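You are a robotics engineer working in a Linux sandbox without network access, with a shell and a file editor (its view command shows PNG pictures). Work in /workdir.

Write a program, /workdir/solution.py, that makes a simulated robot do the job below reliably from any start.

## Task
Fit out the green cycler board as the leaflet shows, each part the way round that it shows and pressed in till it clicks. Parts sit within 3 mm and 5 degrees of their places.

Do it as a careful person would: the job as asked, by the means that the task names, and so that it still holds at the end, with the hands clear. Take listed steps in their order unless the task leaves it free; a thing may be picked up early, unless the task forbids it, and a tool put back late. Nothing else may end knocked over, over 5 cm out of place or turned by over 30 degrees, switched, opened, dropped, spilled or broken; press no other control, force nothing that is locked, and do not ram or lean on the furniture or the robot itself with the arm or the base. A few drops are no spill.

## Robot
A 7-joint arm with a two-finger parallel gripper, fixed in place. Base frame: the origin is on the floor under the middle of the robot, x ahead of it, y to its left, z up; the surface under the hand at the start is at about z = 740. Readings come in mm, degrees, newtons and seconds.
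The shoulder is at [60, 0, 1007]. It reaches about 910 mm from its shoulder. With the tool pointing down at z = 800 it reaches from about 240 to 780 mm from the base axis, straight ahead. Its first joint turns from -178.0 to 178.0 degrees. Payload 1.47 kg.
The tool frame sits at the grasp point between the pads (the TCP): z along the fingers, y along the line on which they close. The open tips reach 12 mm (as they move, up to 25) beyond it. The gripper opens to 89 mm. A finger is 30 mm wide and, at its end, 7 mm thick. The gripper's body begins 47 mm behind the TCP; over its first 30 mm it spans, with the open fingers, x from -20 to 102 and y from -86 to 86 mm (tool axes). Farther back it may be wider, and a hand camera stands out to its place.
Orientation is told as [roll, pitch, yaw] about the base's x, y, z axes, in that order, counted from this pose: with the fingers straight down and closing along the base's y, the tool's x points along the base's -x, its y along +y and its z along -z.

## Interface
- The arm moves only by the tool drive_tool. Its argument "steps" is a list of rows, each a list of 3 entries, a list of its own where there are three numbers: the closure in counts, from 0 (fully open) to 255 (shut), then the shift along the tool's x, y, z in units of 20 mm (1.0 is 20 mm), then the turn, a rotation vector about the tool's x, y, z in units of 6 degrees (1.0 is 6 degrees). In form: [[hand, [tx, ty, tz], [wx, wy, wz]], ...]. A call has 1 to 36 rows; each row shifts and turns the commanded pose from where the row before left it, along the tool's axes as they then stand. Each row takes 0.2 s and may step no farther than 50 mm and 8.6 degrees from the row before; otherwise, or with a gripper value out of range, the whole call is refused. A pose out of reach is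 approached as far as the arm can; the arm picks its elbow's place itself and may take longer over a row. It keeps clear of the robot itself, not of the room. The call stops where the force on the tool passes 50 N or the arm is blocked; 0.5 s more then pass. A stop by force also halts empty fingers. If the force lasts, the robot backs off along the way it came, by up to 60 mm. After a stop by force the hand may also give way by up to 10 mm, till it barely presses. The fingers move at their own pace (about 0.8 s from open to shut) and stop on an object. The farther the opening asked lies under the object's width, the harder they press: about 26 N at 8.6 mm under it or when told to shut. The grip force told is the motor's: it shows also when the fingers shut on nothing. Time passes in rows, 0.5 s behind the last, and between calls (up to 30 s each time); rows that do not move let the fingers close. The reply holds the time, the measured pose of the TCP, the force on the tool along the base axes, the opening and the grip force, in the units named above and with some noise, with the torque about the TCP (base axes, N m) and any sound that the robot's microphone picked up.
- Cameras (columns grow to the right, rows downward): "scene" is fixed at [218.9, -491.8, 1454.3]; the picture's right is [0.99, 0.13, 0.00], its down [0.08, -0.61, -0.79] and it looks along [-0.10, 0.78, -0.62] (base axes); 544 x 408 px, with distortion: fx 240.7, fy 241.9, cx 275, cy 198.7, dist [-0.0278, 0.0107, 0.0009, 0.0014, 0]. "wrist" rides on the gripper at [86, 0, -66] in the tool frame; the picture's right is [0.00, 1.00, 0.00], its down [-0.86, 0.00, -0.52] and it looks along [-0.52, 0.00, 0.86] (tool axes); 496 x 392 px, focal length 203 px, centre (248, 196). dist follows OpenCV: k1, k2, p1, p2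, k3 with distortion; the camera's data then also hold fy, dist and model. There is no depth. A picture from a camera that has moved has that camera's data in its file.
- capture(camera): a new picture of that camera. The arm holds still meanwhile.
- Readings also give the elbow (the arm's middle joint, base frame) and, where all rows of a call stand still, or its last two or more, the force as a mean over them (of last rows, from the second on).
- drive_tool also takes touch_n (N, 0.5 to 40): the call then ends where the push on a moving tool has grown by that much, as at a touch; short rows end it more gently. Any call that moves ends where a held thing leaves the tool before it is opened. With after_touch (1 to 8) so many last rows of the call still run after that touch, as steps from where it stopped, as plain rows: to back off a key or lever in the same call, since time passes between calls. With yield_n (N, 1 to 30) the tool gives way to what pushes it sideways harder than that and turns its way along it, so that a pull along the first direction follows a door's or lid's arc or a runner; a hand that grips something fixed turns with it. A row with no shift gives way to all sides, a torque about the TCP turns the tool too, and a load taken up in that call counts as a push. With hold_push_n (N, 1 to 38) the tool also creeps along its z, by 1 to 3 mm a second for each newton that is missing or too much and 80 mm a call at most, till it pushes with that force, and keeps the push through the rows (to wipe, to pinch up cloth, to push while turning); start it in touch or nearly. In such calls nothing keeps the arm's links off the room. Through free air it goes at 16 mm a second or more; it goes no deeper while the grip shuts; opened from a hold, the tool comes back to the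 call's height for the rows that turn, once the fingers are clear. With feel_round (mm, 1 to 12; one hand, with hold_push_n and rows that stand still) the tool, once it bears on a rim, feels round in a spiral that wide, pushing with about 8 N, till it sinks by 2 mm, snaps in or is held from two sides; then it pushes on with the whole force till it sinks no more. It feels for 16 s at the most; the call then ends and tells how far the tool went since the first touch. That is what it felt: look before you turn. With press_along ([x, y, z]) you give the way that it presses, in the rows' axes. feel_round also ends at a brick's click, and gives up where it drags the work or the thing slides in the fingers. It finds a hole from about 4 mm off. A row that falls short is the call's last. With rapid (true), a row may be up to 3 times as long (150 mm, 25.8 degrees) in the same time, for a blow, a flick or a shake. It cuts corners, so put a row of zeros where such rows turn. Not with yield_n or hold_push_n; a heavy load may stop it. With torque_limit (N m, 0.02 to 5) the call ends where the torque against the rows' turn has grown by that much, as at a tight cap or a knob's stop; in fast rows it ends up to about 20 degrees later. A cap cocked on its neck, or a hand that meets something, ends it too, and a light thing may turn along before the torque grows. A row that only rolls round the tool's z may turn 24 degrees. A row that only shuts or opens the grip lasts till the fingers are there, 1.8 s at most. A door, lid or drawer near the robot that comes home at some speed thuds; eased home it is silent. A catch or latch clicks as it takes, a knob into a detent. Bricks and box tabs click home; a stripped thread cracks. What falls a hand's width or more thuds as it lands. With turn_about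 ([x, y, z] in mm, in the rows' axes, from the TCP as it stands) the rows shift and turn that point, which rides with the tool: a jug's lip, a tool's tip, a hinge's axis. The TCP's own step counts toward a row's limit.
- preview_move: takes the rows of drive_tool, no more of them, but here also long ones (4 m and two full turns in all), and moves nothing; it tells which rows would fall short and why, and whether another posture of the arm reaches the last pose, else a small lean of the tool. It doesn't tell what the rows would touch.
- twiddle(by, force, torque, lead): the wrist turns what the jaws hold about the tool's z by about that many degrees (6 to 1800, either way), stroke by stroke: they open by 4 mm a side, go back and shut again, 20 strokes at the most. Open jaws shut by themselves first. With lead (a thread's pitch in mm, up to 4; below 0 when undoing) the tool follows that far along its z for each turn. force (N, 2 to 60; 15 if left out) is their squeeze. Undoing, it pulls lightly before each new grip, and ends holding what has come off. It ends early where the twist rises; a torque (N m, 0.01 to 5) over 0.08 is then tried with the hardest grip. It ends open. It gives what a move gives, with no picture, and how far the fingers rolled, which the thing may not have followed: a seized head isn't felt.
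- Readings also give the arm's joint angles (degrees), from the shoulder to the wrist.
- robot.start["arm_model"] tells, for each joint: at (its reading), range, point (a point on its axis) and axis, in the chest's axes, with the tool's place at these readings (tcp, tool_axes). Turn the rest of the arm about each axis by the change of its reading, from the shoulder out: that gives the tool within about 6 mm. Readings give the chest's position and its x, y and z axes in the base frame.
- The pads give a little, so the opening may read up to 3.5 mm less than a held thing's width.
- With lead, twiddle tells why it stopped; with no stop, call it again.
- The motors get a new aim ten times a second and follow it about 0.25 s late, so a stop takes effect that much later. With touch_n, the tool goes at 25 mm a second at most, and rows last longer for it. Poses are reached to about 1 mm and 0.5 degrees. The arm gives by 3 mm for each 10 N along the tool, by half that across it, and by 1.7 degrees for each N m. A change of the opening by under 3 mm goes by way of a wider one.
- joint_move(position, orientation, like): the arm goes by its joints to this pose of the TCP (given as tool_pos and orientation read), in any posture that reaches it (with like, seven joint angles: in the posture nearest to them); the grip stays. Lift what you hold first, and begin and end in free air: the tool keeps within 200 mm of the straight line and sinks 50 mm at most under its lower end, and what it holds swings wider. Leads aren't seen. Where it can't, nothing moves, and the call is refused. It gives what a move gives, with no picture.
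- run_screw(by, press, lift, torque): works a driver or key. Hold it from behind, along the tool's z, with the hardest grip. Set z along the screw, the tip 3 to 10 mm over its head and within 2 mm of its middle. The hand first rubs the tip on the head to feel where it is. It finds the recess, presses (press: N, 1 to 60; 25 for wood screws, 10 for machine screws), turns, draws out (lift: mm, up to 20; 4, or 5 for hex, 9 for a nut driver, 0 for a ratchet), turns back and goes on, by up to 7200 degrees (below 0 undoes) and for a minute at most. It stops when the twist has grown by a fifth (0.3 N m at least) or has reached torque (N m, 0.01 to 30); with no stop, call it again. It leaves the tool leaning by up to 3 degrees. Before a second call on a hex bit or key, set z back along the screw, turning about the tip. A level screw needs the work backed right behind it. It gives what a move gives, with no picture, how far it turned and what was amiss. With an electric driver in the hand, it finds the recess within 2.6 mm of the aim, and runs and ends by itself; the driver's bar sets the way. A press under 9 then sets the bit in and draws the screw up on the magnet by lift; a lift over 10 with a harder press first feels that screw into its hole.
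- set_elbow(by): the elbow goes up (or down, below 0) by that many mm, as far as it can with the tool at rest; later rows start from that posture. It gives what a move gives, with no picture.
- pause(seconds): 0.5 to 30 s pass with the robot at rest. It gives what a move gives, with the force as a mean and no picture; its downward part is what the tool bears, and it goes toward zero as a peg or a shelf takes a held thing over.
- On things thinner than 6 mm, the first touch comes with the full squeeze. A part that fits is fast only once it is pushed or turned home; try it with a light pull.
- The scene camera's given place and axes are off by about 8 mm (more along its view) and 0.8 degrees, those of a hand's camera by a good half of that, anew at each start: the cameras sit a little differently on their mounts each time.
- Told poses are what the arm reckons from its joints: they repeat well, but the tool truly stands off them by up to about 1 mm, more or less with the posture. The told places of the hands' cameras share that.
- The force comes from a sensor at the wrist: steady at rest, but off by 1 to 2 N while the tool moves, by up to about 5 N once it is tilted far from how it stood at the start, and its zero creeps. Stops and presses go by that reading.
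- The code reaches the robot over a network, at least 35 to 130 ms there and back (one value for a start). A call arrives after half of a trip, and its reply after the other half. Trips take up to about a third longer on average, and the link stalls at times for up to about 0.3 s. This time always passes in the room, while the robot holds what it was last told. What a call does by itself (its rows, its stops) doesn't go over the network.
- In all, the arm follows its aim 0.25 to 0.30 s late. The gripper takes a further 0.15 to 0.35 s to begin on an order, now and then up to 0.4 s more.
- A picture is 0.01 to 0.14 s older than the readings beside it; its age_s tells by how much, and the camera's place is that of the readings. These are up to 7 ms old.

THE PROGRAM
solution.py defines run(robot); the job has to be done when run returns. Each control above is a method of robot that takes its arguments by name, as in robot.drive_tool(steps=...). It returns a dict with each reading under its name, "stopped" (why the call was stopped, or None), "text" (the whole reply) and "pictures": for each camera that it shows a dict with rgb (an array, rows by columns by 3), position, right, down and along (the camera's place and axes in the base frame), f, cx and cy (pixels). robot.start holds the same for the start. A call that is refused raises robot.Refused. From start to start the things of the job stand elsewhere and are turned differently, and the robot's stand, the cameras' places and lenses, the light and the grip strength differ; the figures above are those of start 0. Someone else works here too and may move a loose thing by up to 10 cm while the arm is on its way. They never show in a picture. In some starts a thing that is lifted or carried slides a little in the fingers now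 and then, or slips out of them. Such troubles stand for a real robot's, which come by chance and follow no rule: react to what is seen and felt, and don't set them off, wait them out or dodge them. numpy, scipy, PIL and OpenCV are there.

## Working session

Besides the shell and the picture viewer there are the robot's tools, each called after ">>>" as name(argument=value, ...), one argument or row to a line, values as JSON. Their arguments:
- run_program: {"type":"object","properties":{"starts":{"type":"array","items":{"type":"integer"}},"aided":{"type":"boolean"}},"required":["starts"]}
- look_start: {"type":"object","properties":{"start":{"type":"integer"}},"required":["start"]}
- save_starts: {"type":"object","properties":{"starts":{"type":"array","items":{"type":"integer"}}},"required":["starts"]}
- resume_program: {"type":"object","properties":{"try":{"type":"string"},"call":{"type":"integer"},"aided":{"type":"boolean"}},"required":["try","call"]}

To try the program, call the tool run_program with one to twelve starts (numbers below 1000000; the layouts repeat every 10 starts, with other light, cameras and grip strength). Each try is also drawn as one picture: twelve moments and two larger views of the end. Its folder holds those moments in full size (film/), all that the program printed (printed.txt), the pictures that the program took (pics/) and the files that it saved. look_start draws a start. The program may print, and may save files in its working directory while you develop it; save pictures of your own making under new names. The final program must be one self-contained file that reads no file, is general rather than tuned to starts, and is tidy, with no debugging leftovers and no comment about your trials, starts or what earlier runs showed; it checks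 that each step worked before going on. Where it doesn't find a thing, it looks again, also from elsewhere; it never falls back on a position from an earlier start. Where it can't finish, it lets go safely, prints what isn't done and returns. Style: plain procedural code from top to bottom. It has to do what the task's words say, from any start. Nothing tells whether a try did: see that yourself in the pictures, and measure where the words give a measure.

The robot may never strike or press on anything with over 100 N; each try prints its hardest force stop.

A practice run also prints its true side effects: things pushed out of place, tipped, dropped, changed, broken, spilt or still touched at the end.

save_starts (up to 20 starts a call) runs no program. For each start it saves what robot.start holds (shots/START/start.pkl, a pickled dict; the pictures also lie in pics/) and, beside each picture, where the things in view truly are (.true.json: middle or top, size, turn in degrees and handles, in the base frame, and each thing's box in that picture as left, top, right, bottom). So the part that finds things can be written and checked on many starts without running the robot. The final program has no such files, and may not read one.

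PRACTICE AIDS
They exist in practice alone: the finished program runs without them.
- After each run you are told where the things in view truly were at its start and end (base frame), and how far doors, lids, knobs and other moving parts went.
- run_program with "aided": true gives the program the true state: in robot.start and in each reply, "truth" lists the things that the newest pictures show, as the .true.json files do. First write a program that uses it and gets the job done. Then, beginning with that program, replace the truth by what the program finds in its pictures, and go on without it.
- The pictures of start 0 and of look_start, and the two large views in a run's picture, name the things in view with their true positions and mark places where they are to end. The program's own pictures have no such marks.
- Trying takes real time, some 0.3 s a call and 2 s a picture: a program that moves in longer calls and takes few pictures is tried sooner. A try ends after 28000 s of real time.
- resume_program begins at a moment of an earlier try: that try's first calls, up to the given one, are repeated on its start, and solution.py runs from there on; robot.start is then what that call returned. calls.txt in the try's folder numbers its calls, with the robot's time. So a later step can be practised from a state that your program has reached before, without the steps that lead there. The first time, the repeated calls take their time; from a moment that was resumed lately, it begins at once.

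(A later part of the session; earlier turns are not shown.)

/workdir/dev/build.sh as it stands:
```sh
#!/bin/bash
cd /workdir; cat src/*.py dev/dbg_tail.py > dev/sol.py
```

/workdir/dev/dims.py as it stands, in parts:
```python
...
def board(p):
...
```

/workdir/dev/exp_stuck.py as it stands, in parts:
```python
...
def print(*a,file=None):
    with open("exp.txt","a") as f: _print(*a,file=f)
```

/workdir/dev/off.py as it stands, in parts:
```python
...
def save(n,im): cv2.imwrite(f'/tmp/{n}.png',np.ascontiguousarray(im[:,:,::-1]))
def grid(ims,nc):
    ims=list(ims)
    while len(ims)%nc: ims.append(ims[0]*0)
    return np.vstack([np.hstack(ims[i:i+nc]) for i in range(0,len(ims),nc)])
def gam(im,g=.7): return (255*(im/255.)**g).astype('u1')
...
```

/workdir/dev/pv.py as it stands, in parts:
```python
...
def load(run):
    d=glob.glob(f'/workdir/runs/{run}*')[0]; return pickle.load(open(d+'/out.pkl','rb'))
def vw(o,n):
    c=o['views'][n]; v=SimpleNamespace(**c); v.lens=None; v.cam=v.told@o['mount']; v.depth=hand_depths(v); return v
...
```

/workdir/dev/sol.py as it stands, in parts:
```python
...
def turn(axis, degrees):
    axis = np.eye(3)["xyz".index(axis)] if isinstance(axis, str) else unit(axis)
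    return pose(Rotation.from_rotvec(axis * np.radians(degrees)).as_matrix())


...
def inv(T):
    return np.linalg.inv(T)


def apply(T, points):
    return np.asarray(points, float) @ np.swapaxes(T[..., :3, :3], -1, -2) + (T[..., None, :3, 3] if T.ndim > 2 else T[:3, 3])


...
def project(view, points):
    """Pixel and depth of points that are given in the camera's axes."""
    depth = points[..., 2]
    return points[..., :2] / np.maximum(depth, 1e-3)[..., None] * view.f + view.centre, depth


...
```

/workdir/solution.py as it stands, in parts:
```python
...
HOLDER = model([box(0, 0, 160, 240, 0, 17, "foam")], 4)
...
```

View /workdir/runs/037_start1/film.png

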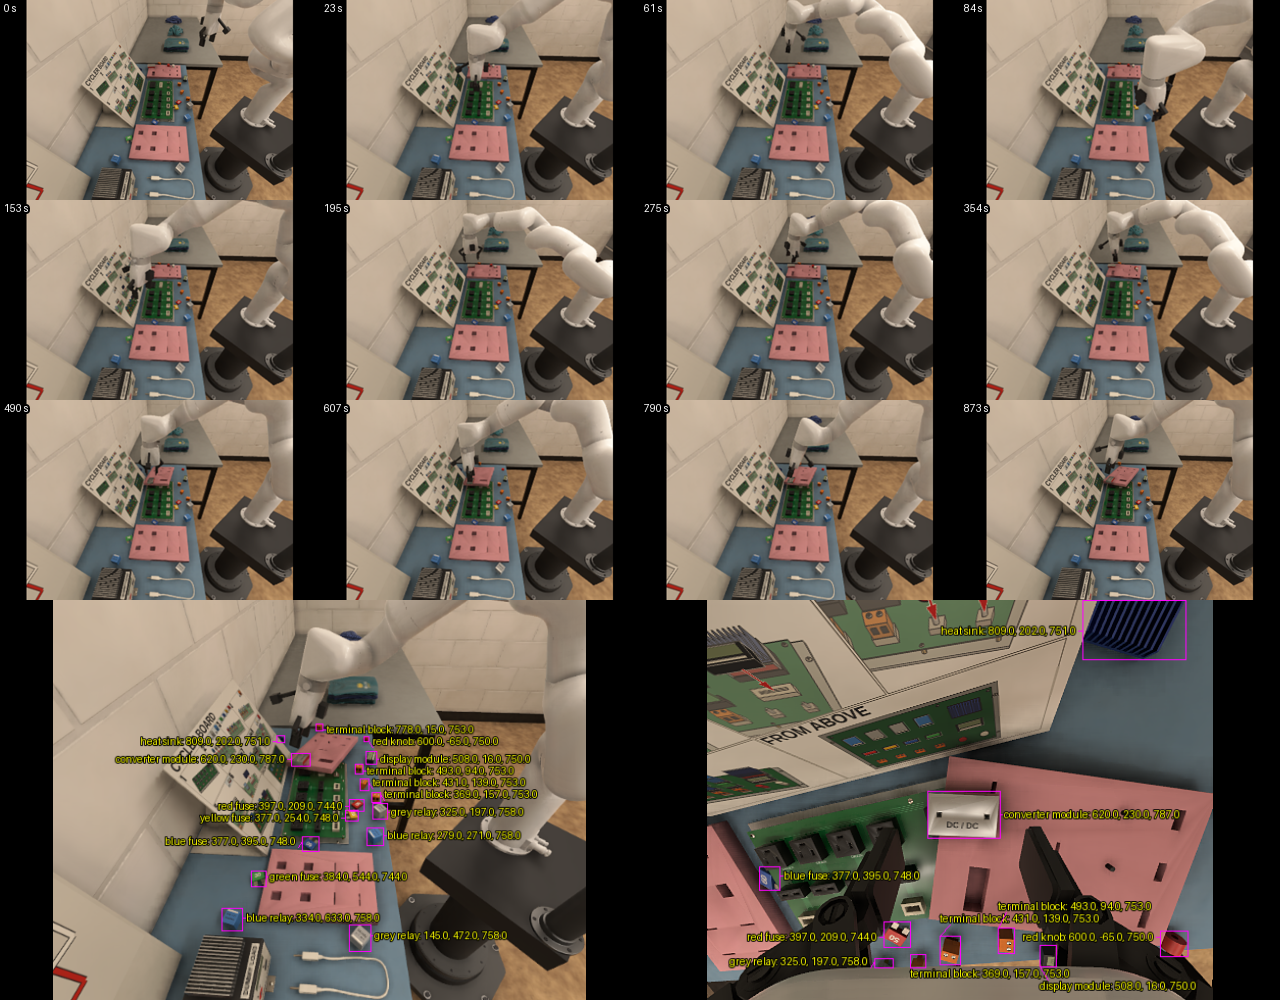

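```bash
cd /workdir; cat dev/pv.py | head -40; python dev/pv.py 037_start1 3 1 21 26 39 43 51 57
```

```text
# usage: pv.py RUNDIR ncols scale n1 n2 ... ; n or n:z (zoom on fitted part)
import sys,glob; sys.path.insert(0,'/workdir/dev')
from off import *
def load(run):
    d=glob.glob(f'/workdir/runs/{run}*')[0]; return pickle.load(open(d+'/out.pkl','rb'))
def vw(o,n):
    c=o['views'][n]; v=SimpleNamespace(**c); v.lens=None; v.cam=v.told@o['mount']; v.depth=hand_depths(v); return v
def kind(n): return [k for k in KINDS if k.name==n][0]
if __name__=='__main__':
    o=load(sys.argv[1]); nc=int(sys.argv[2]); sc=float(sys.argv[3]); ims=[]
    W,H=int(496*sc),int(392*sc)
    for a in sys.argv[4:]:
        p=a.split(':'); n=int(p[0]); v=vw(o,n)
        if len(p)==1: im=cv2.resize(gam(v.rgb),(W,H),interpolation=cv2.INTER_AREA if sc<1 else cv2.INTER_CUBIC)
        else:
            fs=[f for f in o['fits'] if f[0]==n]
            if len(p)>3: P=apply(o['board'],[float(x) for x in p[2].split(',')]); half=float(p[3]); items=[]
            else:
                sh=kind(fs[-1][1]); P=apply(fs[-1][2],sh.body.mid); half=float(p[2]) if len(p)>2 else sh.body.half.max()+16; items=[(sh,fs[-1][2])]
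            z=zoomv(v,P,half,H,items if p[1]=='z' else ()); im=np.zeros((H,W,3),'u1'); im[:,:H]=z
        cv2.putText(im,a.split(':')[0],(3,14),0,.5,(255,255,0),1); ims.append(im)
    if all(':' in a for a in sys.argv[4:]): ims=[i[:,:H] for i in ims]
    save('a',grid(ims,nc))
```

View /tmp/a.png

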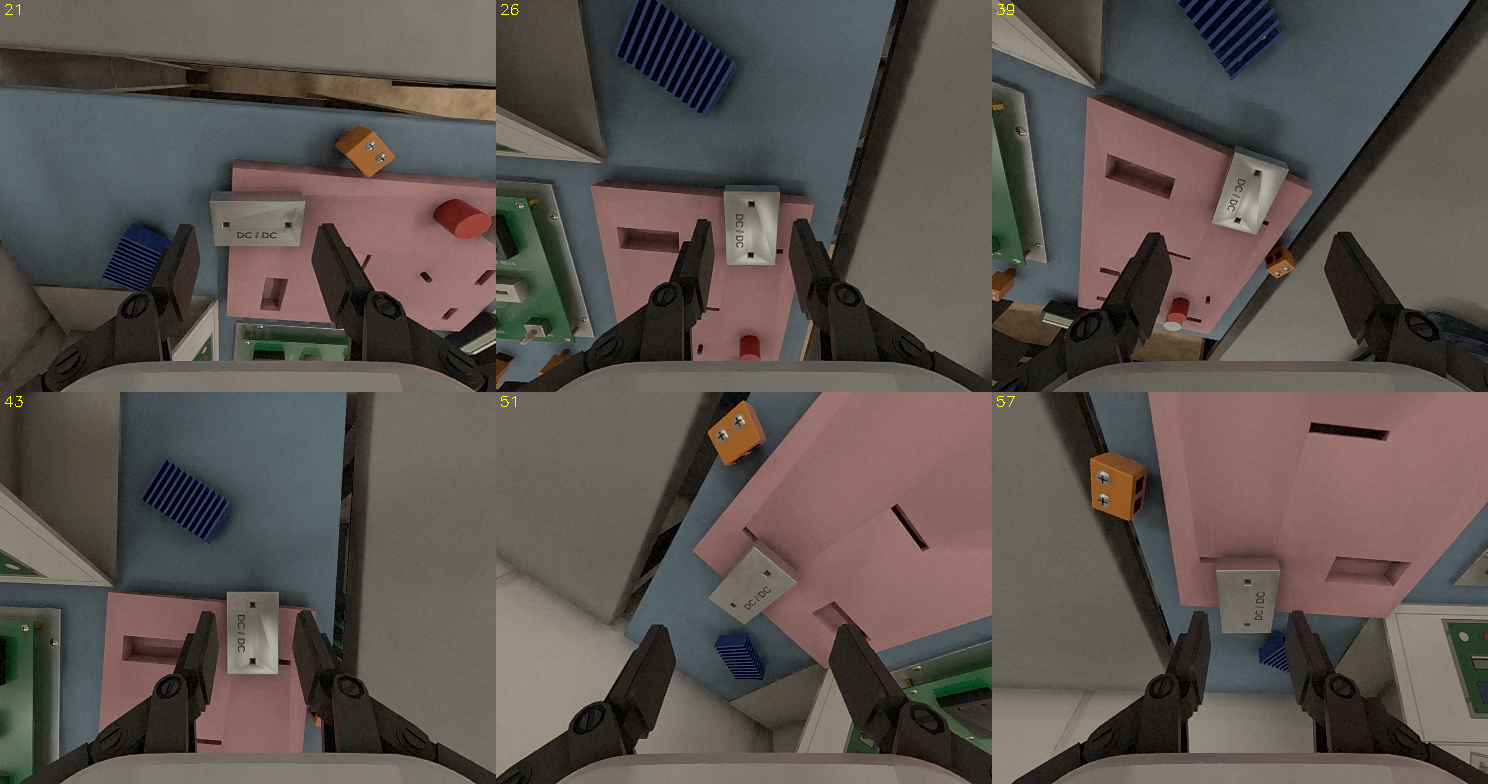

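```bash
cd /workdir; sed -i "s#d=glob.glob(f'/workdir/runs/{run}\*')\[0\]#d=sorted(glob.glob(f'/workdir/runs/{run}*'),key=len)[0]#" dev/pv.py; cat > /tmp/g.py <<'E'
import sys; sys.path.insert(0,'dev')
from pv import *
def ortho(v,T,z,xr,yr,k=8):
    X,Y=np.meshgrid(np.arange(*xr,1/k),np.arange(*yr,1/k)[::-1])
    uv,d=project(v,apply(inv(v.cam)@T,np.dstack([X,Y,0*X+z])))
    return gam(cv2.remap(v.rgb,uv[...,0].astype('f4'),uv[...,1].astype('f4'),cv2.INTER_CUBIC))
def hold(o):
    H=[T for T in o['holders'] if apply(inv(o['board']),T[:3,3])[0]>0][0]
    if (inv(o['board'])@H)[0,0]<0: H=H@turn('z',180)
    return H
xr,yr,k=(10,85),(65,140),6
ims=[]
def px(p): return (int((p[0]-xr[0])*k*4),int((yr[1]-p[1])*k*4))
for run,ns in (('037_start1',(21,)),('037_start11',(21,)),('037_start21',(21,)),('037_start31',(21,)),('036_start67',(153,174)),('035_start55',(8,9))):
    o=load(run); H=hold(o); print(run,(inv(o['board'])@H)[:3,3].round(1),np.degrees(np.arctan2(*(inv(o['board'])@H)[1::-1,0])).round(1))
    for n in ns:
        v=vw(o,n); im=np.ascontiguousarray(ortho(v,H,17,xr,yr,k))
        for f in o['fits']:
            if f[0]==n and f[1]=='converter':
                M=inv(H)@f[2]; P=apply(M,np.array([[-22,0,0],[22,8,0],[22,-8,0.]])); print('  conv',M[:3,3].round(1),np.degrees(np.arctan2(M[1,0],M[0,0])).round(1),P.round(1).tolist())
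                for p in P: cv2.circle(im,px(p),k*4,(255,255,0),1,cv2.LINE_AA,2)
        for y in range(70,140,10): cv2.line(im,px((xr[0],y)),px((xr[0]+3,y)),(0,255,0),1,8,2)
        for x in range(20,85,10): cv2.line(im,px((x,yr[0])),px((x,yr[0]+3)),(0,255,0),1,8,2)
        ims.append(im[::1])
save('a',grid([cv2.resize(i,(350,350),interpolation=cv2.INTER_AREA) for i in ims],4))
E
OMP_NUM_THREADS=1 python /tmp/g.py
```

```text
037_start1 [279.9 -21.5  -0. ] -0.4
  conv [ 47.1 102.   16.7] -85.2 [[45.3, 124.0, 16.8], [57.0, 80.8, 16.5], [41.0, 79.4, 16.5]]
037_start11 [279.7 -23.5   0. ] -0.7
  conv [ 47.4 102.   16.9] -85.0 [[45.5, 123.9, 17.1], [57.3, 80.8, 16.7], [41.4, 79.4, 16.6]]
037_start21 [279.9 -22.3  -0. ] -0.6
037_start31 [280.  -23.4   0. ] -0.7
  conv [ 47.1 101.9  16.9] -84.8 [[45.1, 123.8, 17.1], [57.1, 80.7, 16.8], [41.2, 79.3, 16.6]]
036_start67 [276.8 -22.8   0. ] -0.1
035_start55 [277.1 -22.8   0. ] -0.3
```

View /tmp/a.png

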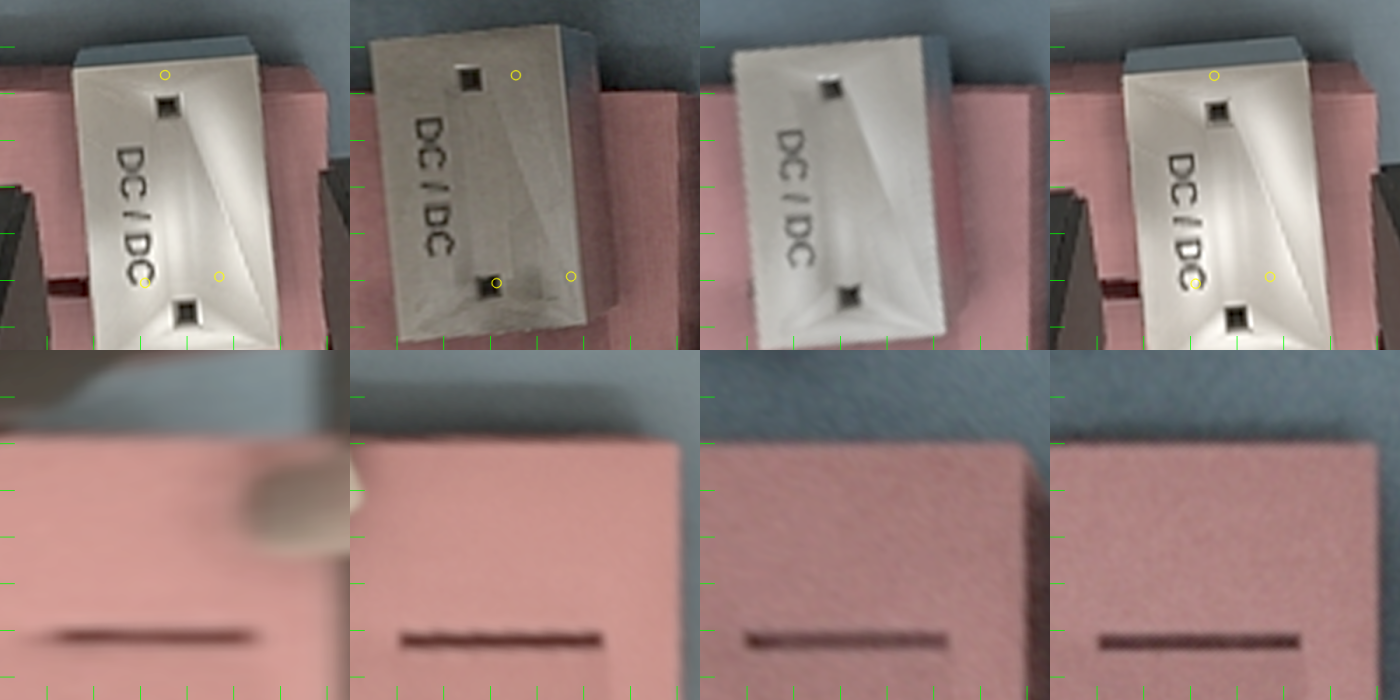

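```bash
cd /workdir
for r in 027_start21 028_start1 029_start1 031_start1; do echo "#### $r"; sed -n '/^def run(robot):/,$p' runs/$r/solution.py | awk '/^def run\(robot\)/{buf=""} {buf=buf"\n"$0} END{print buf}' | cut -c1-230 | head -48; done
```

```text
#### 027_start21

def run(robot):
    vars(S).update(robot=robot, bias=np.zeros(3), pictures=0, closure=255, latched=0, jolts=0, mount=np.eye(4), loose=[], fitted=[])
    _take(robot.start)
    B=turn("z",-45)[:3,:3]
    def rest(tag):
        r = take_reading(robot.pause(seconds=0.6)); print(tag, ((S.tool[:3,3]-T0[:3,3])@B).round(1), (S.force@B).round(1), np.array2string(np.array(r["ft_torque"])@B,precision=2), S.opening, r.get("heard") or "")
    def pic(n):
        cv2.imwrite(f"p{n}.png", robot.capture(camera="wrist")["pictures"]["wrist"]["rgb"][:,:,::-1])
    T0=S.tool.copy(); print(T0[:3,3], T0[:3,:3].T@B)
    C=[T0]
    def go(T,st=4):
        k=S.tool; S.tool=C[0]; rows=rows_through([T],st); S.tool=k; r=drive(rows+still(1)); C[0]=T
        if r["stopped"]: print(r["stopped"]); C[0]=S.tool
    rest("shut")
    for h in (3,6,10): go(shift(0,0,h)@T0); rest(("lift",h))
    go(T0); rest("back")
    P=turn("z",-131)[:3,:3]; c=np.array([781,95,757.])
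    for d in (P@(0,-17.9,0), P@(0,17.9,0)):
        if (d@B)[0]>0: continue
        ax=np.cross(UP,unit(d)); piv=shift(c+d)
        go(shift(0,0,-4)@T0); rest("down")
        for a in (4,8,12,16,20,25):
            T=shift(0,0,-4)@piv@turn(ax,a)@inv(piv)@T0; go(T); rest(("lever",a))
        pic(0)
        for h in (4,10,20): go(shift(0,0,h)@T); rest(("lift",h))
        pic(1)
#### 028_start1

def run(robot):
    global T0
    setup_exp(robot)
    P=shift(781,95,757)@turn("z",-131)
    T0=P@shift(0,0,3.5)@pose(FINGERS_DOWN)@turn("y",10)@shift(0,0,-fingertip(36))
    if T0[:2,2]@T0[:2,3]<0: T0=P@shift(0,0,3.5)@pose(FINGERS_DOWN)@turn("y",-10)@shift(0,0,-fingertip(36))
    print(T0[:3,3], T0[:3,:3].T@B)
    approach(T0,46); pic(0); go(T0); rest("open"); set_opening(0); rest("shut"); pic(1)
    for h in (2,4,7,11): go(shift(0,0,h)@T0); rest(("lift",h))
    pic(2)
    go(T0); rest("back")
    c=P[:3,3]
    for d in (P[:3,:3]@(0,-17.9,0), P[:3,:3]@(0,17.9,0)):
        if (d@B)[0]>0: continue
        ax=np.cross(UP,unit(d)); piv=shift(c+d)
        go(shift(0,0,-4)@T0); rest("down")
        for a in (4,8,12,16,20):
            T=shift(0,0,-4)@piv@turn(ax,a)@inv(piv)@T0; go(T); rest(("lever",a))
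        pic(3)
        for h in (4,10,20): go(shift(0,0,h)@T); rest(("lift",h))
        pic(4)
#### 029_start1

def run(robot):
    try: run2(robot)
    except SystemExit: pass
def run2(robot):
    global T0
    setup_exp(robot); n=which(); print("EXP",n)
    P=shift(781,95,757)@turn("z",-131); c=P[:3,3]
    if n in (3,4):
        cand=[P@shift(0,0,2.5)@turn("z",s)@pose(FINGERS_DOWN)@turn("y",a)@shift(0,0,-fingertip(58)) for a in (6,-6) for s in (90,-90)]; w=58
    else:
        cand=[P@shift(0,0,4)@turn("z",s)@pose(FINGERS_DOWN)@turn("y",a)@shift(0,0,-fingertip(36)) for a in (10,-10) for s in (0,)]; w=36
    T0=max(cand,key=lambda T:T[:2,2]@T[:2,3]+0.1*T[:2,0]@T[:2,3]*-1)
    approach(T0,w+10); go(T0); rest("open"); set_opening(0); rest("shut"); pic(1)
    if n==0:
        for k in range(5): rest("wait",3); pic(2+k)
        set_opening(46)
        for k in range(3): rest("open",3); pic(7+k)
        return
    if n==5:
        for a in (8,16,-8,-16,0): go(shift(0,0,-3)@shift(c)@turn("z",a)@shift(-c)@T0); rest(("twist",a)); pic(2)
        T=T0
    else:
        d=P[:3,:3]@{1:(0,-17.9,0),2:(0,17.9,0),3:(28.9,0,0),4:(-18,0,0)}[n]
        print("pivot",d@B); ax=np.cross(UP,unit(d)); piv=shift(c+d)
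        for a in (5,10,15,20,25):
            T=shift(0,0,-2)@piv@turn(ax,a)@inv(piv)@T0; go(T); rest(("lever",a)); pic(a)
    for h in (4,10,20): go(shift(0,0,h)@T); rest(("lift",h)); pic(30+h)
#### 031_start1

def run(robot):
    try: run2(robot)
    except SystemExit: pass
def noise(tag):
    M=[];F=[]
    for k in range(5):
        r=take_reading(S.robot.drive_tool(steps=still(1))); M.append(r["ft_torque"]); F.append(r["ft_force"])
    print(tag,"noise %.2f"%np.linalg.norm(np.std(M,0)),"F",np.mean(F,0)@B,"z %.1f"%(S.tool[2,3]-T0[2,3]),S.opening,r["finger_force"])
def run2(robot):
    global T0
    setup_exp(robot); names=("conv","red k")
    def where():
        r=robot.capture(camera="wrist"); e=[e for e in r["truth"] if "conv" in e["name"]][0]; print("   truth",e["centre"],e["yaw"],e["tilt"])
        return shift(*e["centre"][:2],757)@turn("z",e["yaw"])
    def grip(P,along,z,tilt,w=36):
        cand=[P@shift(along,0,z)@turn("z",s)@pose(FINGERS_DOWN)@turn("y",a)@shift(0,0,-fingertip(w)) for a in (tilt,-tilt) for s in (0,)]
        return max(cand,key=lambda T:T[:2,2]@T[:2,3])
    P=shift(781,95,757)@turn("z",-131)
    T0=grip(P,0,13+3,10,0); approach(T0,0); go(T0); noise("over")
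    for dz in (1,2,4):
        go(shift(0,0,-dz)@T0,1); noise(("press top",dz))
    go(shift(0,0,25)@T0); set_opening(46); P=where()
    T0=grip(P,0,4,10); go(T0)
    for w in (37,35.5,34.5,33,30):
        set_opening(w); noise(("grip",w))
    set_opening(46); go(shift(0,0,25)@T0); P=where()
    for along,z,tilt in ((25,4,10),(-30,0,25),(0,9,30)):
        T0=grip(P,along,z,tilt); go(shift(0,0,25)@T0,10); go(T0); noise("open"); set_opening(0); noise(("grip at",along))
        go(shift(0,0,4)@T0); noise("  lift4"); where(); set_opening(46); go(shift(0,0,25)@T0); P=where()
```

```bash
cd /workdir; ls; ls src dev; wc -l src/*.py; cat dev/final.sh; cat dev/dbg.sh
```

```text
dev
pics
runs
shots
solution.py
src
start0
dev:
base.py
build.sh
cal.pkl
dbg.sh
dbg_tail.py
dims.py
dims2.py
dry.py
ed.py
ex.sh
exp_conv.py
exp_head.py
exp_stuck.py
final.sh
ihset.py
inhand.py
inst.pkl
inst2.pkl
kin.py
lg.sh
mkexp.sh
mkworlds.py
mosaic.py
odd.sh
off.py
plans.py
pv.py
slides.py
sol.py
truth.pkl
util.py
v.py
why.py
world0.pkl
world1.pkl
world2.pkl
world3.pkl
world4.pkl
world5.pkl
world6.pkl
world7.pkl
world8.pkl
world9.pkl

src:
a_shapes.py
b_edges.py
c_hand.py
d_board.py
d_parts.py
e_arm.py
f_colours.py
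g_find.py
h_room.py
i_look.py
j_grips.py
k_job.py
   166 src/a_shapes.py
   123 src/b_edges.py
    29 src/c_hand.py
   107 src/d_board.py
    88 src/d_parts.py
   146 src/e_arm.py
   123 src/f_colours.py
   285 src/g_find.py
   205 src/h_room.py
   205 src/i_look.py
   217 src/j_grips.py
   381 src/k_job.py
  2075 total
#!/bin/bash
cd /workdir; cat src/*.py | grep -v '#DEV$' > solution.py; python -c "import solution"; wc -l solution.py
#!/bin/bash
cd /workdir; dev/build.sh; cp dev/sol.py solution.py; python -c "import ast;ast.parse(open('solution.py').read())"; python -m pyflakes solution.py 2>/dev/null
```

```bash
cd /workdir; cat src/k_job.py
```

```text
# ---------------------------------------------------------------- the job

PUSH, MOST_JOLTS = 22, 4


def holds(plan):
    return plan.width - 4.5 < S.opening < plan.width + 2.5


def back_off(opening):
    """Lets go and draws the fingers out."""
    S.held, start = None, S.tool
    set_opening(opening)
    move(start, raised(start, 42), stride=12)


def lower():
    """Lowers what the hand holds until it rests on something."""
    move(shift(0, 0, S.board[2, 3] - S.tool[2, 3]) @ S.tool, stride=5, touch_n=4)


def ease(idle):
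    """Gives way to the force on the tool until little of it is left."""
    for _ in range(3):
        force = S.force - idle
        if np.linalg.norm(force) > 4:
            move(shift(0.12 * (force + S.tool[:3, 2] * (force @ S.tool[:3, 2]))) @ S.tool, stride=2)


def overhang(part):
    """The shift that takes a part out from under the board's edge, where it may lie with a corner."""
    points, half = apply(inv(S.board) @ part.pose, part.shape.rim), BOARD.pieces[0].half[:2]
    axis = np.argmax(np.abs(points.mean(0)[:2]) - half)
    inside = half + 1.5 - np.abs(points[points[:, 2] < 14.5, :2])
    return S.board[:3, axis] * np.sign(points[:, axis].mean()) * min(inside[inside.min(1) > 0, axis].max(initial=0), 9)


def still_there(part):
    """Takes a last look at a part from over it. Whether it lies as it did."""
    before, view = part.pose, stage(photograph())
    review(view)
    if not any(other is part for other in S.loose):
        return False
    if not track(part, view):
        part.sure, part.views = 0.6, [view]
        return False
    if not part.shape.round and len(part.views) > 2 and not getattr(part, "checked", False):
        tracked, part.checked = part.pose, True
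        refit(part, part.views)
        part.pose = tracked if same_pose(part.shape, tracked, part.pose, 2.5, 8) else part.pose
    return same_pose(part.shape, before, part.pose, 2, 5)


def allow_for_skew(part, plan, goal):
    """Tells from the opening how far a part that was taken askew has turned in between the fingers."""
    square = goal @ inv(plan.grip)
    poses = nudged(square, np.linspace(0, 1, 13)[:, None] * offset(square, part.pose))
    spans = np.ptp(apply(poses, part.shape.corners) @ goal[:3, 1], axis=1)
    best = np.abs(spans - S.opening).argmin()
    plan.grip, plan.width = inv(poses[best]) @ goal, spans[best]


def comes_free(plan, idle):
    """Whether a lifted part is clear of what it lay on. One that sticks in its foam holder is left to draw out under the holder's weight."""
    loaded = S.force[2]
    if loaded > idle - 2.2:
        return True
    for _ in range(40 if loaded > idle - 11 else 0):
        take_reading(S.robot.pause(seconds=10))
        note("hang", S.force.round(1), S.opening)  #DEV
        if S.force[2] > (idle + loaded) / 2 or not holds(plan):
            return holds(plan)
    return False


def pick_up(part, plan):
    """Takes a part as planned. Whether it is in the hand."""
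    before, tips = part.pose, apply(plan.pick, finger_points(plan.openings[0], 99))
    height = max(apply(before, part.shape.corners)[:, 2].max() + 12 - tips[:, 2].min(), 20)
    aim_opening(plan.openings[0])
    if not travel(raised(plan.pick, height)):
        S.failures.append(plan.pick)
        return False
    if not still_there(part):
        return False
    goal = shift(middle_of(part) - apply(before, part.shape.body.mid)) @ plan.pick if part.shape.round else part.pose @ inv(before) @ plan.pick
    move(raised(goal, height - 8))
    settle(raised(goal, height - 8), 0.5)
    drive(still(2))
    idle = S.force[2]
    move(goal, stride=5, touch_n=6)
    if not alike(S.tool, goal, 1.5): note("down", show6(goal, S.tool), S.force.round(1))  #DEV
    if alike(S.tool, goal, 2.5):
        set_opening(0)
        if abs(S.opening - plan.width) > 1: note("shut", S.opening, plan.width, S.force.round(1))  #DEV
        if S.opening > plan.width + 1.5 and not plan.seated and not part.shape.round:
            allow_for_skew(part, plan, goal)
        if holds(plan):
            S.held, plan.grip, start = part, plan.grip @ inv(goal) @ S.tool, S.tool
            S.load, out = inv(plan.grip), shift(overhang(part))
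            stopped = drive(rows_through([out @ raised(start, 1), out @ raised(start, 16)], 4) + still(2))["stopped"]
            if S.force[2] < idle - 1.5 or out[:3, 3].any(): note("lifted", out[:3, 3].round(1), S.opening, S.force.round(1))  #DEV
            if not stopped and holds(plan) and comes_free(plan, idle):
                return True
            if holds(plan):
                move(start, stride=4, touch_n=8)
    S.failures.append(plan.pick)
    back_off(plan.openings[0])
    part.sure, part.views = 0.6, []
    return False


def hover_over(part, plan, height):
    """Brings the held part over its place and sees how it sits in the hand. Gives the view, or None if the part is not there."""
    if not travel(shift(0, 0, height) @ plan.target @ plan.grip) or not holds(plan):
        return None
    view = stage(photograph())
    plan.grips = fit_in_hand(part, view, plan.grip)
    plan.grip = plan.grips[0]
    return view


def set_down_at(part, plan):
    """Sets the held part down at a rest, and looks how it lies."""
    taken = plan.grip
    if hover_over(part, plan, 22) is None:
        return False
    goal = plan.target @ plan.grip if angle_between(taken, plan.grip) < 15 else plan.target @ taken
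    goal = shift(UP * (apply(plan.target, part.shape.corners)[:, 2].min() - apply(goal @ inv(plan.grip), part.shape.corners)[:, 2].min())) @ goal
    move(shift(0, 0, 7) @ goal, stride=10)
    move(shift(0, 0, -4) @ goal, stride=2, touch_n=3)
    note("set down", show6(goal, S.tool)[:3], S.force.round(1))  #DEV
    part.pose = set_down(part.shape, (S.tool @ inv(plan.grip))[None])[0]
    back_off(plan.openings[1])
    part.views, part.checked = [], True
    part.sure, part.lead = (1, 1) if track(part, stage(photograph())) else (0.6, 0)
    return True


def put_away(part, plan):
    """Sets down a held part that cannot go where it was to go, to be looked at anew."""
    part.pose, shape, others = S.tool @ inv(plan.grip), part.shape, [other for other in S.loose if other is not part]
    faces = steady_faces(shape)
    costs = awkwardness(np.array([resting_on(shape, face, S.board[:3, 3] + UP) @ plan.grip for face in faces]), np.full(len(faces), plan.width))
    for face in faces[np.argsort(costs)[:np.isfinite(costs).sum()]]:
        rest = choose_rest(room_for(placed(others)), part, others, face, *[(plan.grip, plan.width)] * 2) if holds(plan) else None
        if rest is not None:
            plan.target, plan.openings = rest[0] @ inv(plan.grip), (0, rest[1])
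            if set_down_at(part, plan):
                part.lead = 0
                return
    if holds(plan):
        over = aloft(pose(S.tool[:3, :3], min(S.rests, key=lambda rest: np.linalg.norm(rest - S.board[:3, 3]), default=on_board(0, -130))))
        if not travel(over):
            pass_through([aloft(S.tool), over])
        lower()
    part.pose = S.tool @ inv(plan.grip)
    back_off(min(plan.width + 12, OPENINGS[-1]))
    lose(part)


def caught():
    """Whether the held part is stopped both ways along the pads, as it is in its socket and not beside it."""
    start, way, stops = S.tool, unit(np.cross(S.tool[:3, 1], UP)), []
    for sign in (1, -1):
        stops.append(move(shift(3.5 * sign * way) @ start, stride=0.7, touch_n=4)["stopped"])
        move(start, stride=2)
    note("caught", [bool(stop) for stop in stops])  #DEV
    return all(stops)


def feel_in(part, plan, goal):
    """Lowers the held part to its seat, feeling for the socket, and presses. Whether it went in."""
    entry, latched, over = part.shape.entry, S.latched, shift(0, 0, part.shape.entry + 4) @ goal
    move(shift(0, 0, 6) @ over, over, stride=8)
    settle(over)
    idle = S.force
    move(shift(0, 0, -1) @ goal, stride=2, touch_n=4)
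    note("touch", spot(S.tool, goal) @ np.kron(np.eye(2), goal[:3, :3].T @ S.board[:3, :3]), S.force.round(1), S.latched - latched)  #DEV
    if S.latched <= latched and (S.tool - goal)[2, 3] > 1.5:
        drive(still(10), hold_push_n=12, feel_round=4, press_along=(-UP @ S.tool[:3, :3]).tolist())
        note("felt", spot(S.tool, goal) @ np.kron(np.eye(2), goal[:3, :3].T @ S.board[:3, :3]), S.force.round(1), S.latched - latched)  #DEV
    if S.latched <= latched and (S.tool - goal)[2, 3] < entry - 1:
        move(shift(0, 0, -9 - (S.tool - goal)[2, 3]) @ S.tool, stride=1, touch_n=PUSH)
        note("pushed", spot(S.tool, goal) @ np.kron(np.eye(2), goal[:3, :3].T @ S.board[:3, :3]), S.force.round(1), S.latched - latched)  #DEV
    ease(idle)
    if S.latched > latched or ((S.tool - goal)[2, 3] < entry - 4 and holds(plan) and caught()):
        return True
    move(shift(0, 0, entry + 10 - (S.tool - goal)[2, 3]) @ S.tool, stride=4)
    return False


def press_in(part, plan):
    """Puts the held part into its socket. Whether it went in."""
    view = hover_over(part, plan, part.shape.entry + 14)
    if view is None or len(plan.grips) < 2:
        return False
    seat, room = board_here(view) @ inv(S.board) @ plan.target, room_for(placed(S.loose, part))
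    for grip in plan.grips:
        if holds(plan) and depths_in(room.fingers, (seat @ grip)[None], finger_points(plan.width, 4))[0, 0] < 2 and feel_in(part, plan, seat @ grip):
            return True
    return False


def standing(part, seat):
    """Looks how far a part stands over its seat; None if it is not in that seat the right way round."""
    view, shape = stage(photograph()), part.shape
    part.pose = board_here(view) @ inv(S.board) @ seat
    views = close_views([view], part)
    if not views:
        return None
    Ts = np.array([part.pose @ shift(0, 0, z) @ turn("z", a) for z in np.arange(0, shape.entry + 1, 1.5) for a in (0, 180)])
    S.held = part
    T = best_of(views, shape, Ts, 1, True)
    fit = judge(views, shape, refine(views, shape, T, [2, 2, 2], (T[0], stiffness((0.3, 0.3, 2), 0.6))))
    S.held = None
    note("standing", spot(fit.pose, part.pose)[[0, 1, 2, 5]], "c%.2f e%.2f" % (fit.colour, fit.edges))  #DEV
    keep_fit(view, fit)  #DEV
    return (fit.pose - part.pose)[2, 3] if fit.sure > 0.55 and same_pose(shape, part.pose, fit.pose, 15, 10) else None


def press_on(part, seat):
    """Presses on a part with the shut fingertips, held across it."""
    top = apply(seat, (0, 0, part.shape.height))
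    tools = np.array([shift(top + UP * fingertip(0)) @ pose(S.board[:3, :3]) @ turn("z", a) @ pose(FINGERS_DOWN) for a in range(0, 360, 30)])
    joints, good = postures(tools)
    costs = crowding(room_for(placed(S.loose, part)), shift(0, 0, 2) @ tools, 0) + strain(joints, tools) + np.abs(tools[:, :3, 0] @ S.board[:3, 0]) + 99 * ~good
    aim_opening(0)
    goal = tools[np.argmin(costs)]
    if costs.min() < 99 and travel(shift(0, 0, part.shape.entry + 8) @ goal):
        drive(still(3))
        move(shift(0, 0, -1) @ goal, stride=3, touch_n=4)
        move(shift(0, 0, -11 - (S.tool - goal)[2, 3]) @ S.tool, stride=1, touch_n=PUSH + 6)
        note("pressed on", spot(S.tool, goal), S.force.round(1), S.latched, len(S.fitted))  #DEV
        move(shift(0, 0, 20) @ S.tool, stride=10)
        back_off(60)


def make_fast(part, seat, latched):
    """Makes sure, by eye and by ear, that a part which stands in its socket is home: more must be latched than before."""
    height = standing(part, seat)
    for _ in range(2):
        if height is not None and (S.latched <= latched or height > 2.5):
            press_on(part, seat)
            height = standing(part, seat)
    if height is None or height > 2.5:
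        part.sure, part.views = 0.6, []
        return False
    S.loose, part.pose = [other for other in S.loose if other is not part], seat
    S.fitted.append(part)
    lay_ground()
    return True


def carry_out(part, plan, seat):
    """Makes one planned move. Whether the part is fitted after it."""
    grips = S.grips[part.shape.name]
    plan.width, plan.grip = grips.widths[plan.number], grips.tools[plan.number]
    plan.target = plan.place @ inv(plan.grip)
    note("plan", part.shape.name, "%.1f" % plan.cost, "seat" if plan.seated else "rest", spot(part.pose), "tilt", tilt_of(plan.pick).round(), tilt_of(plan.place).round(), np.round(plan.openings, 1), "carry %.1f press %.1f" % (grips.carry[plan.number], grips.press[plan.number]))  #DEV
    if not pick_up(part, plan):
        return False
    latched = S.latched
    if plan.seated and press_in(part, plan):
        back_off(plan.openings[1])
        return make_fast(part, seat, latched)
    if plan.seated or not set_down_at(part, plan):
        S.failures += [plan.place] if holds(plan) else []
        put_away(part, plan)
    return False


def in_the_way(part, seat):
    """The loose parts that lie on the board near a seat."""
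    return [other for other in S.loose if other is not part and (np.abs(apply(inv(S.board), middle_of(other))[:2]) < BOARD.pieces[0].half[:2] + 5).all()
            and np.linalg.norm((middle_of(other) - seat[:3, 3])[:2]) < 110 and other.tries < 4]


def fit_part(shape, seat):
    """Brings a part of this kind to its seat. Whether it is fitted."""
    S.failures = []
    for _ in range(16):
        if S.traces or not any(part.shape is shape for part in S.loose):
            look_again(shape)
        choice = [part for part in S.loose if part.shape is shape]
        if not choice or min(part.tries for part in choice) > 9 or S.jolts >= MOST_JOLTS:
            return False
        part = min(choice, key=lambda part: (np.linalg.norm(middle_of(part) - seat[:3, 3]) > 40, part.tries // 3, -part.pose[2, 2]))
        mover = next(iter(in_the_way(part, seat)), part)
        mover.tries += 1
        if not examine(mover):
            continue
        if mover is part and part.tries < 7 and np.linalg.norm((part.pose - seat)[:2, 3]) < 2 and same_pose(shape, part.pose, seat, 14, 8):
            latched = S.latched
            press_on(part, seat)
            if make_fast(part, seat, latched - 1):
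                return True
            continue
        home = seat if mover is part else S.board @ shift(next(at for kind, at in STEPS if kind is mover.shape))
        plan = plan_move(mover, home, [other for other in S.loose if other is not mover], mover is not part)
        if plan is None:
            note("no plan", mover.shape.name, spot(mover.pose))  #DEV
            mover.sure = min(mover.sure, 0.7)
        elif carry_out(mover, plan, seat):
            return True
    return False


def is_taken(at):
    return any(np.linalg.norm(part.pose[:3, 3] - on_board(*at)) < 5 for part in S.fitted)


def check_board():
    """While fewer parts are latched than fitted: strikes off those that are no longer in their seats, and presses on the others."""
    views = [view for x in (-90, 0, 90) for view in looks_at(on_board(x, 0, 40), [(90, 25)], 180, 120)]
    covered = [CONVERTER] * any(part.shape is HEAT_SINK for part in S.fitted)
    exposed = [part for part in S.fitted if all(part.shape is not shape for shape in covered)]
    for part in [part for part in exposed if sum(gone(part, view) for view in views) > 1]:
        note("looks gone", part.shape.name)  #DEV
        if S.latched < len(S.fitted):
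            lose(part)
    lay_ground()
    for part in exposed[::-1]:
        if S.latched < len(S.fitted) and is_taken(apply(inv(S.board), part.pose[:3, 3])) and S.jolts < MOST_JOLTS:
            press_on(part, part.pose)
    note("checked", len(S.fitted), S.latched)  #DEV


def take_bearings(start):
    """Finds the board, the holders, the parts and the free places on the bench. Whether the board was found."""
    views = find_board(start)
    if views is None:
        return False
    views += survey(0)
    furnish(S.board, find_holders(views))
    views = [stage(view) for view in views]
    take_stock(views, BENCH, 0.55)
    S.clutter = map_clutter(views)
    S.rests = find_rests(views)
    lay_ground()
    note("stock", len(S.loose), len(S.rests), show6(np.eye(4), S.mount))  #DEV
    return True


def fit_out():
    """Goes through the leaflet's steps, and once more through those that are left."""
    for _ in range(2):
        for part in S.loose:
            part.tries = 0
        for shape, at in STEPS:
            bears = shape is not HEAT_SINK or any(part.shape is CONVERTER for part in S.fitted)
            if not is_taken(at) and bears and S.jolts < MOST_JOLTS:
                note("==== step", [a for _, a in STEPS].index(at), shape.name)  #DEV
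                fit_part(shape, S.board @ shift(at))
        check_board()
        if len(S.fitted) == len(STEPS):
            return


def run(robot):
    vars(S).update(robot=robot, arm=read_arm(robot.start), bias=np.zeros(3), pictures=0, closure=0, latched=0, jolts=0, mount=np.eye(4), tint=np.zeros(3),
                   held=None, loose=[], fitted=[], mistakes=[], traces=[], failures=[], grips={}, clutter=np.zeros(MAP_SIZE, np.float32))
    take_reading(robot.start)
    try:
        if not take_bearings(robot.start):
            print("Not done: the board was not found, so no part is fitted.")
            return
        fit_out()
    except (robot.Refused, ValueError) as trouble:
        import traceback; note(traceback.format_exc())  #DEV
        print(f"Stopped early: {trouble}")
        if S.held:
            lower()
            back_off(min(S.opening + 12, OPENINGS[-1]))
    move(aloft(S.tool))
    for shape, at in STEPS:
        if not is_taken(at):
            print(f"Not done: the {shape.name} at x = {at[0]}, y = {at[1]} mm on the board.")
    finish()  #DEV
```

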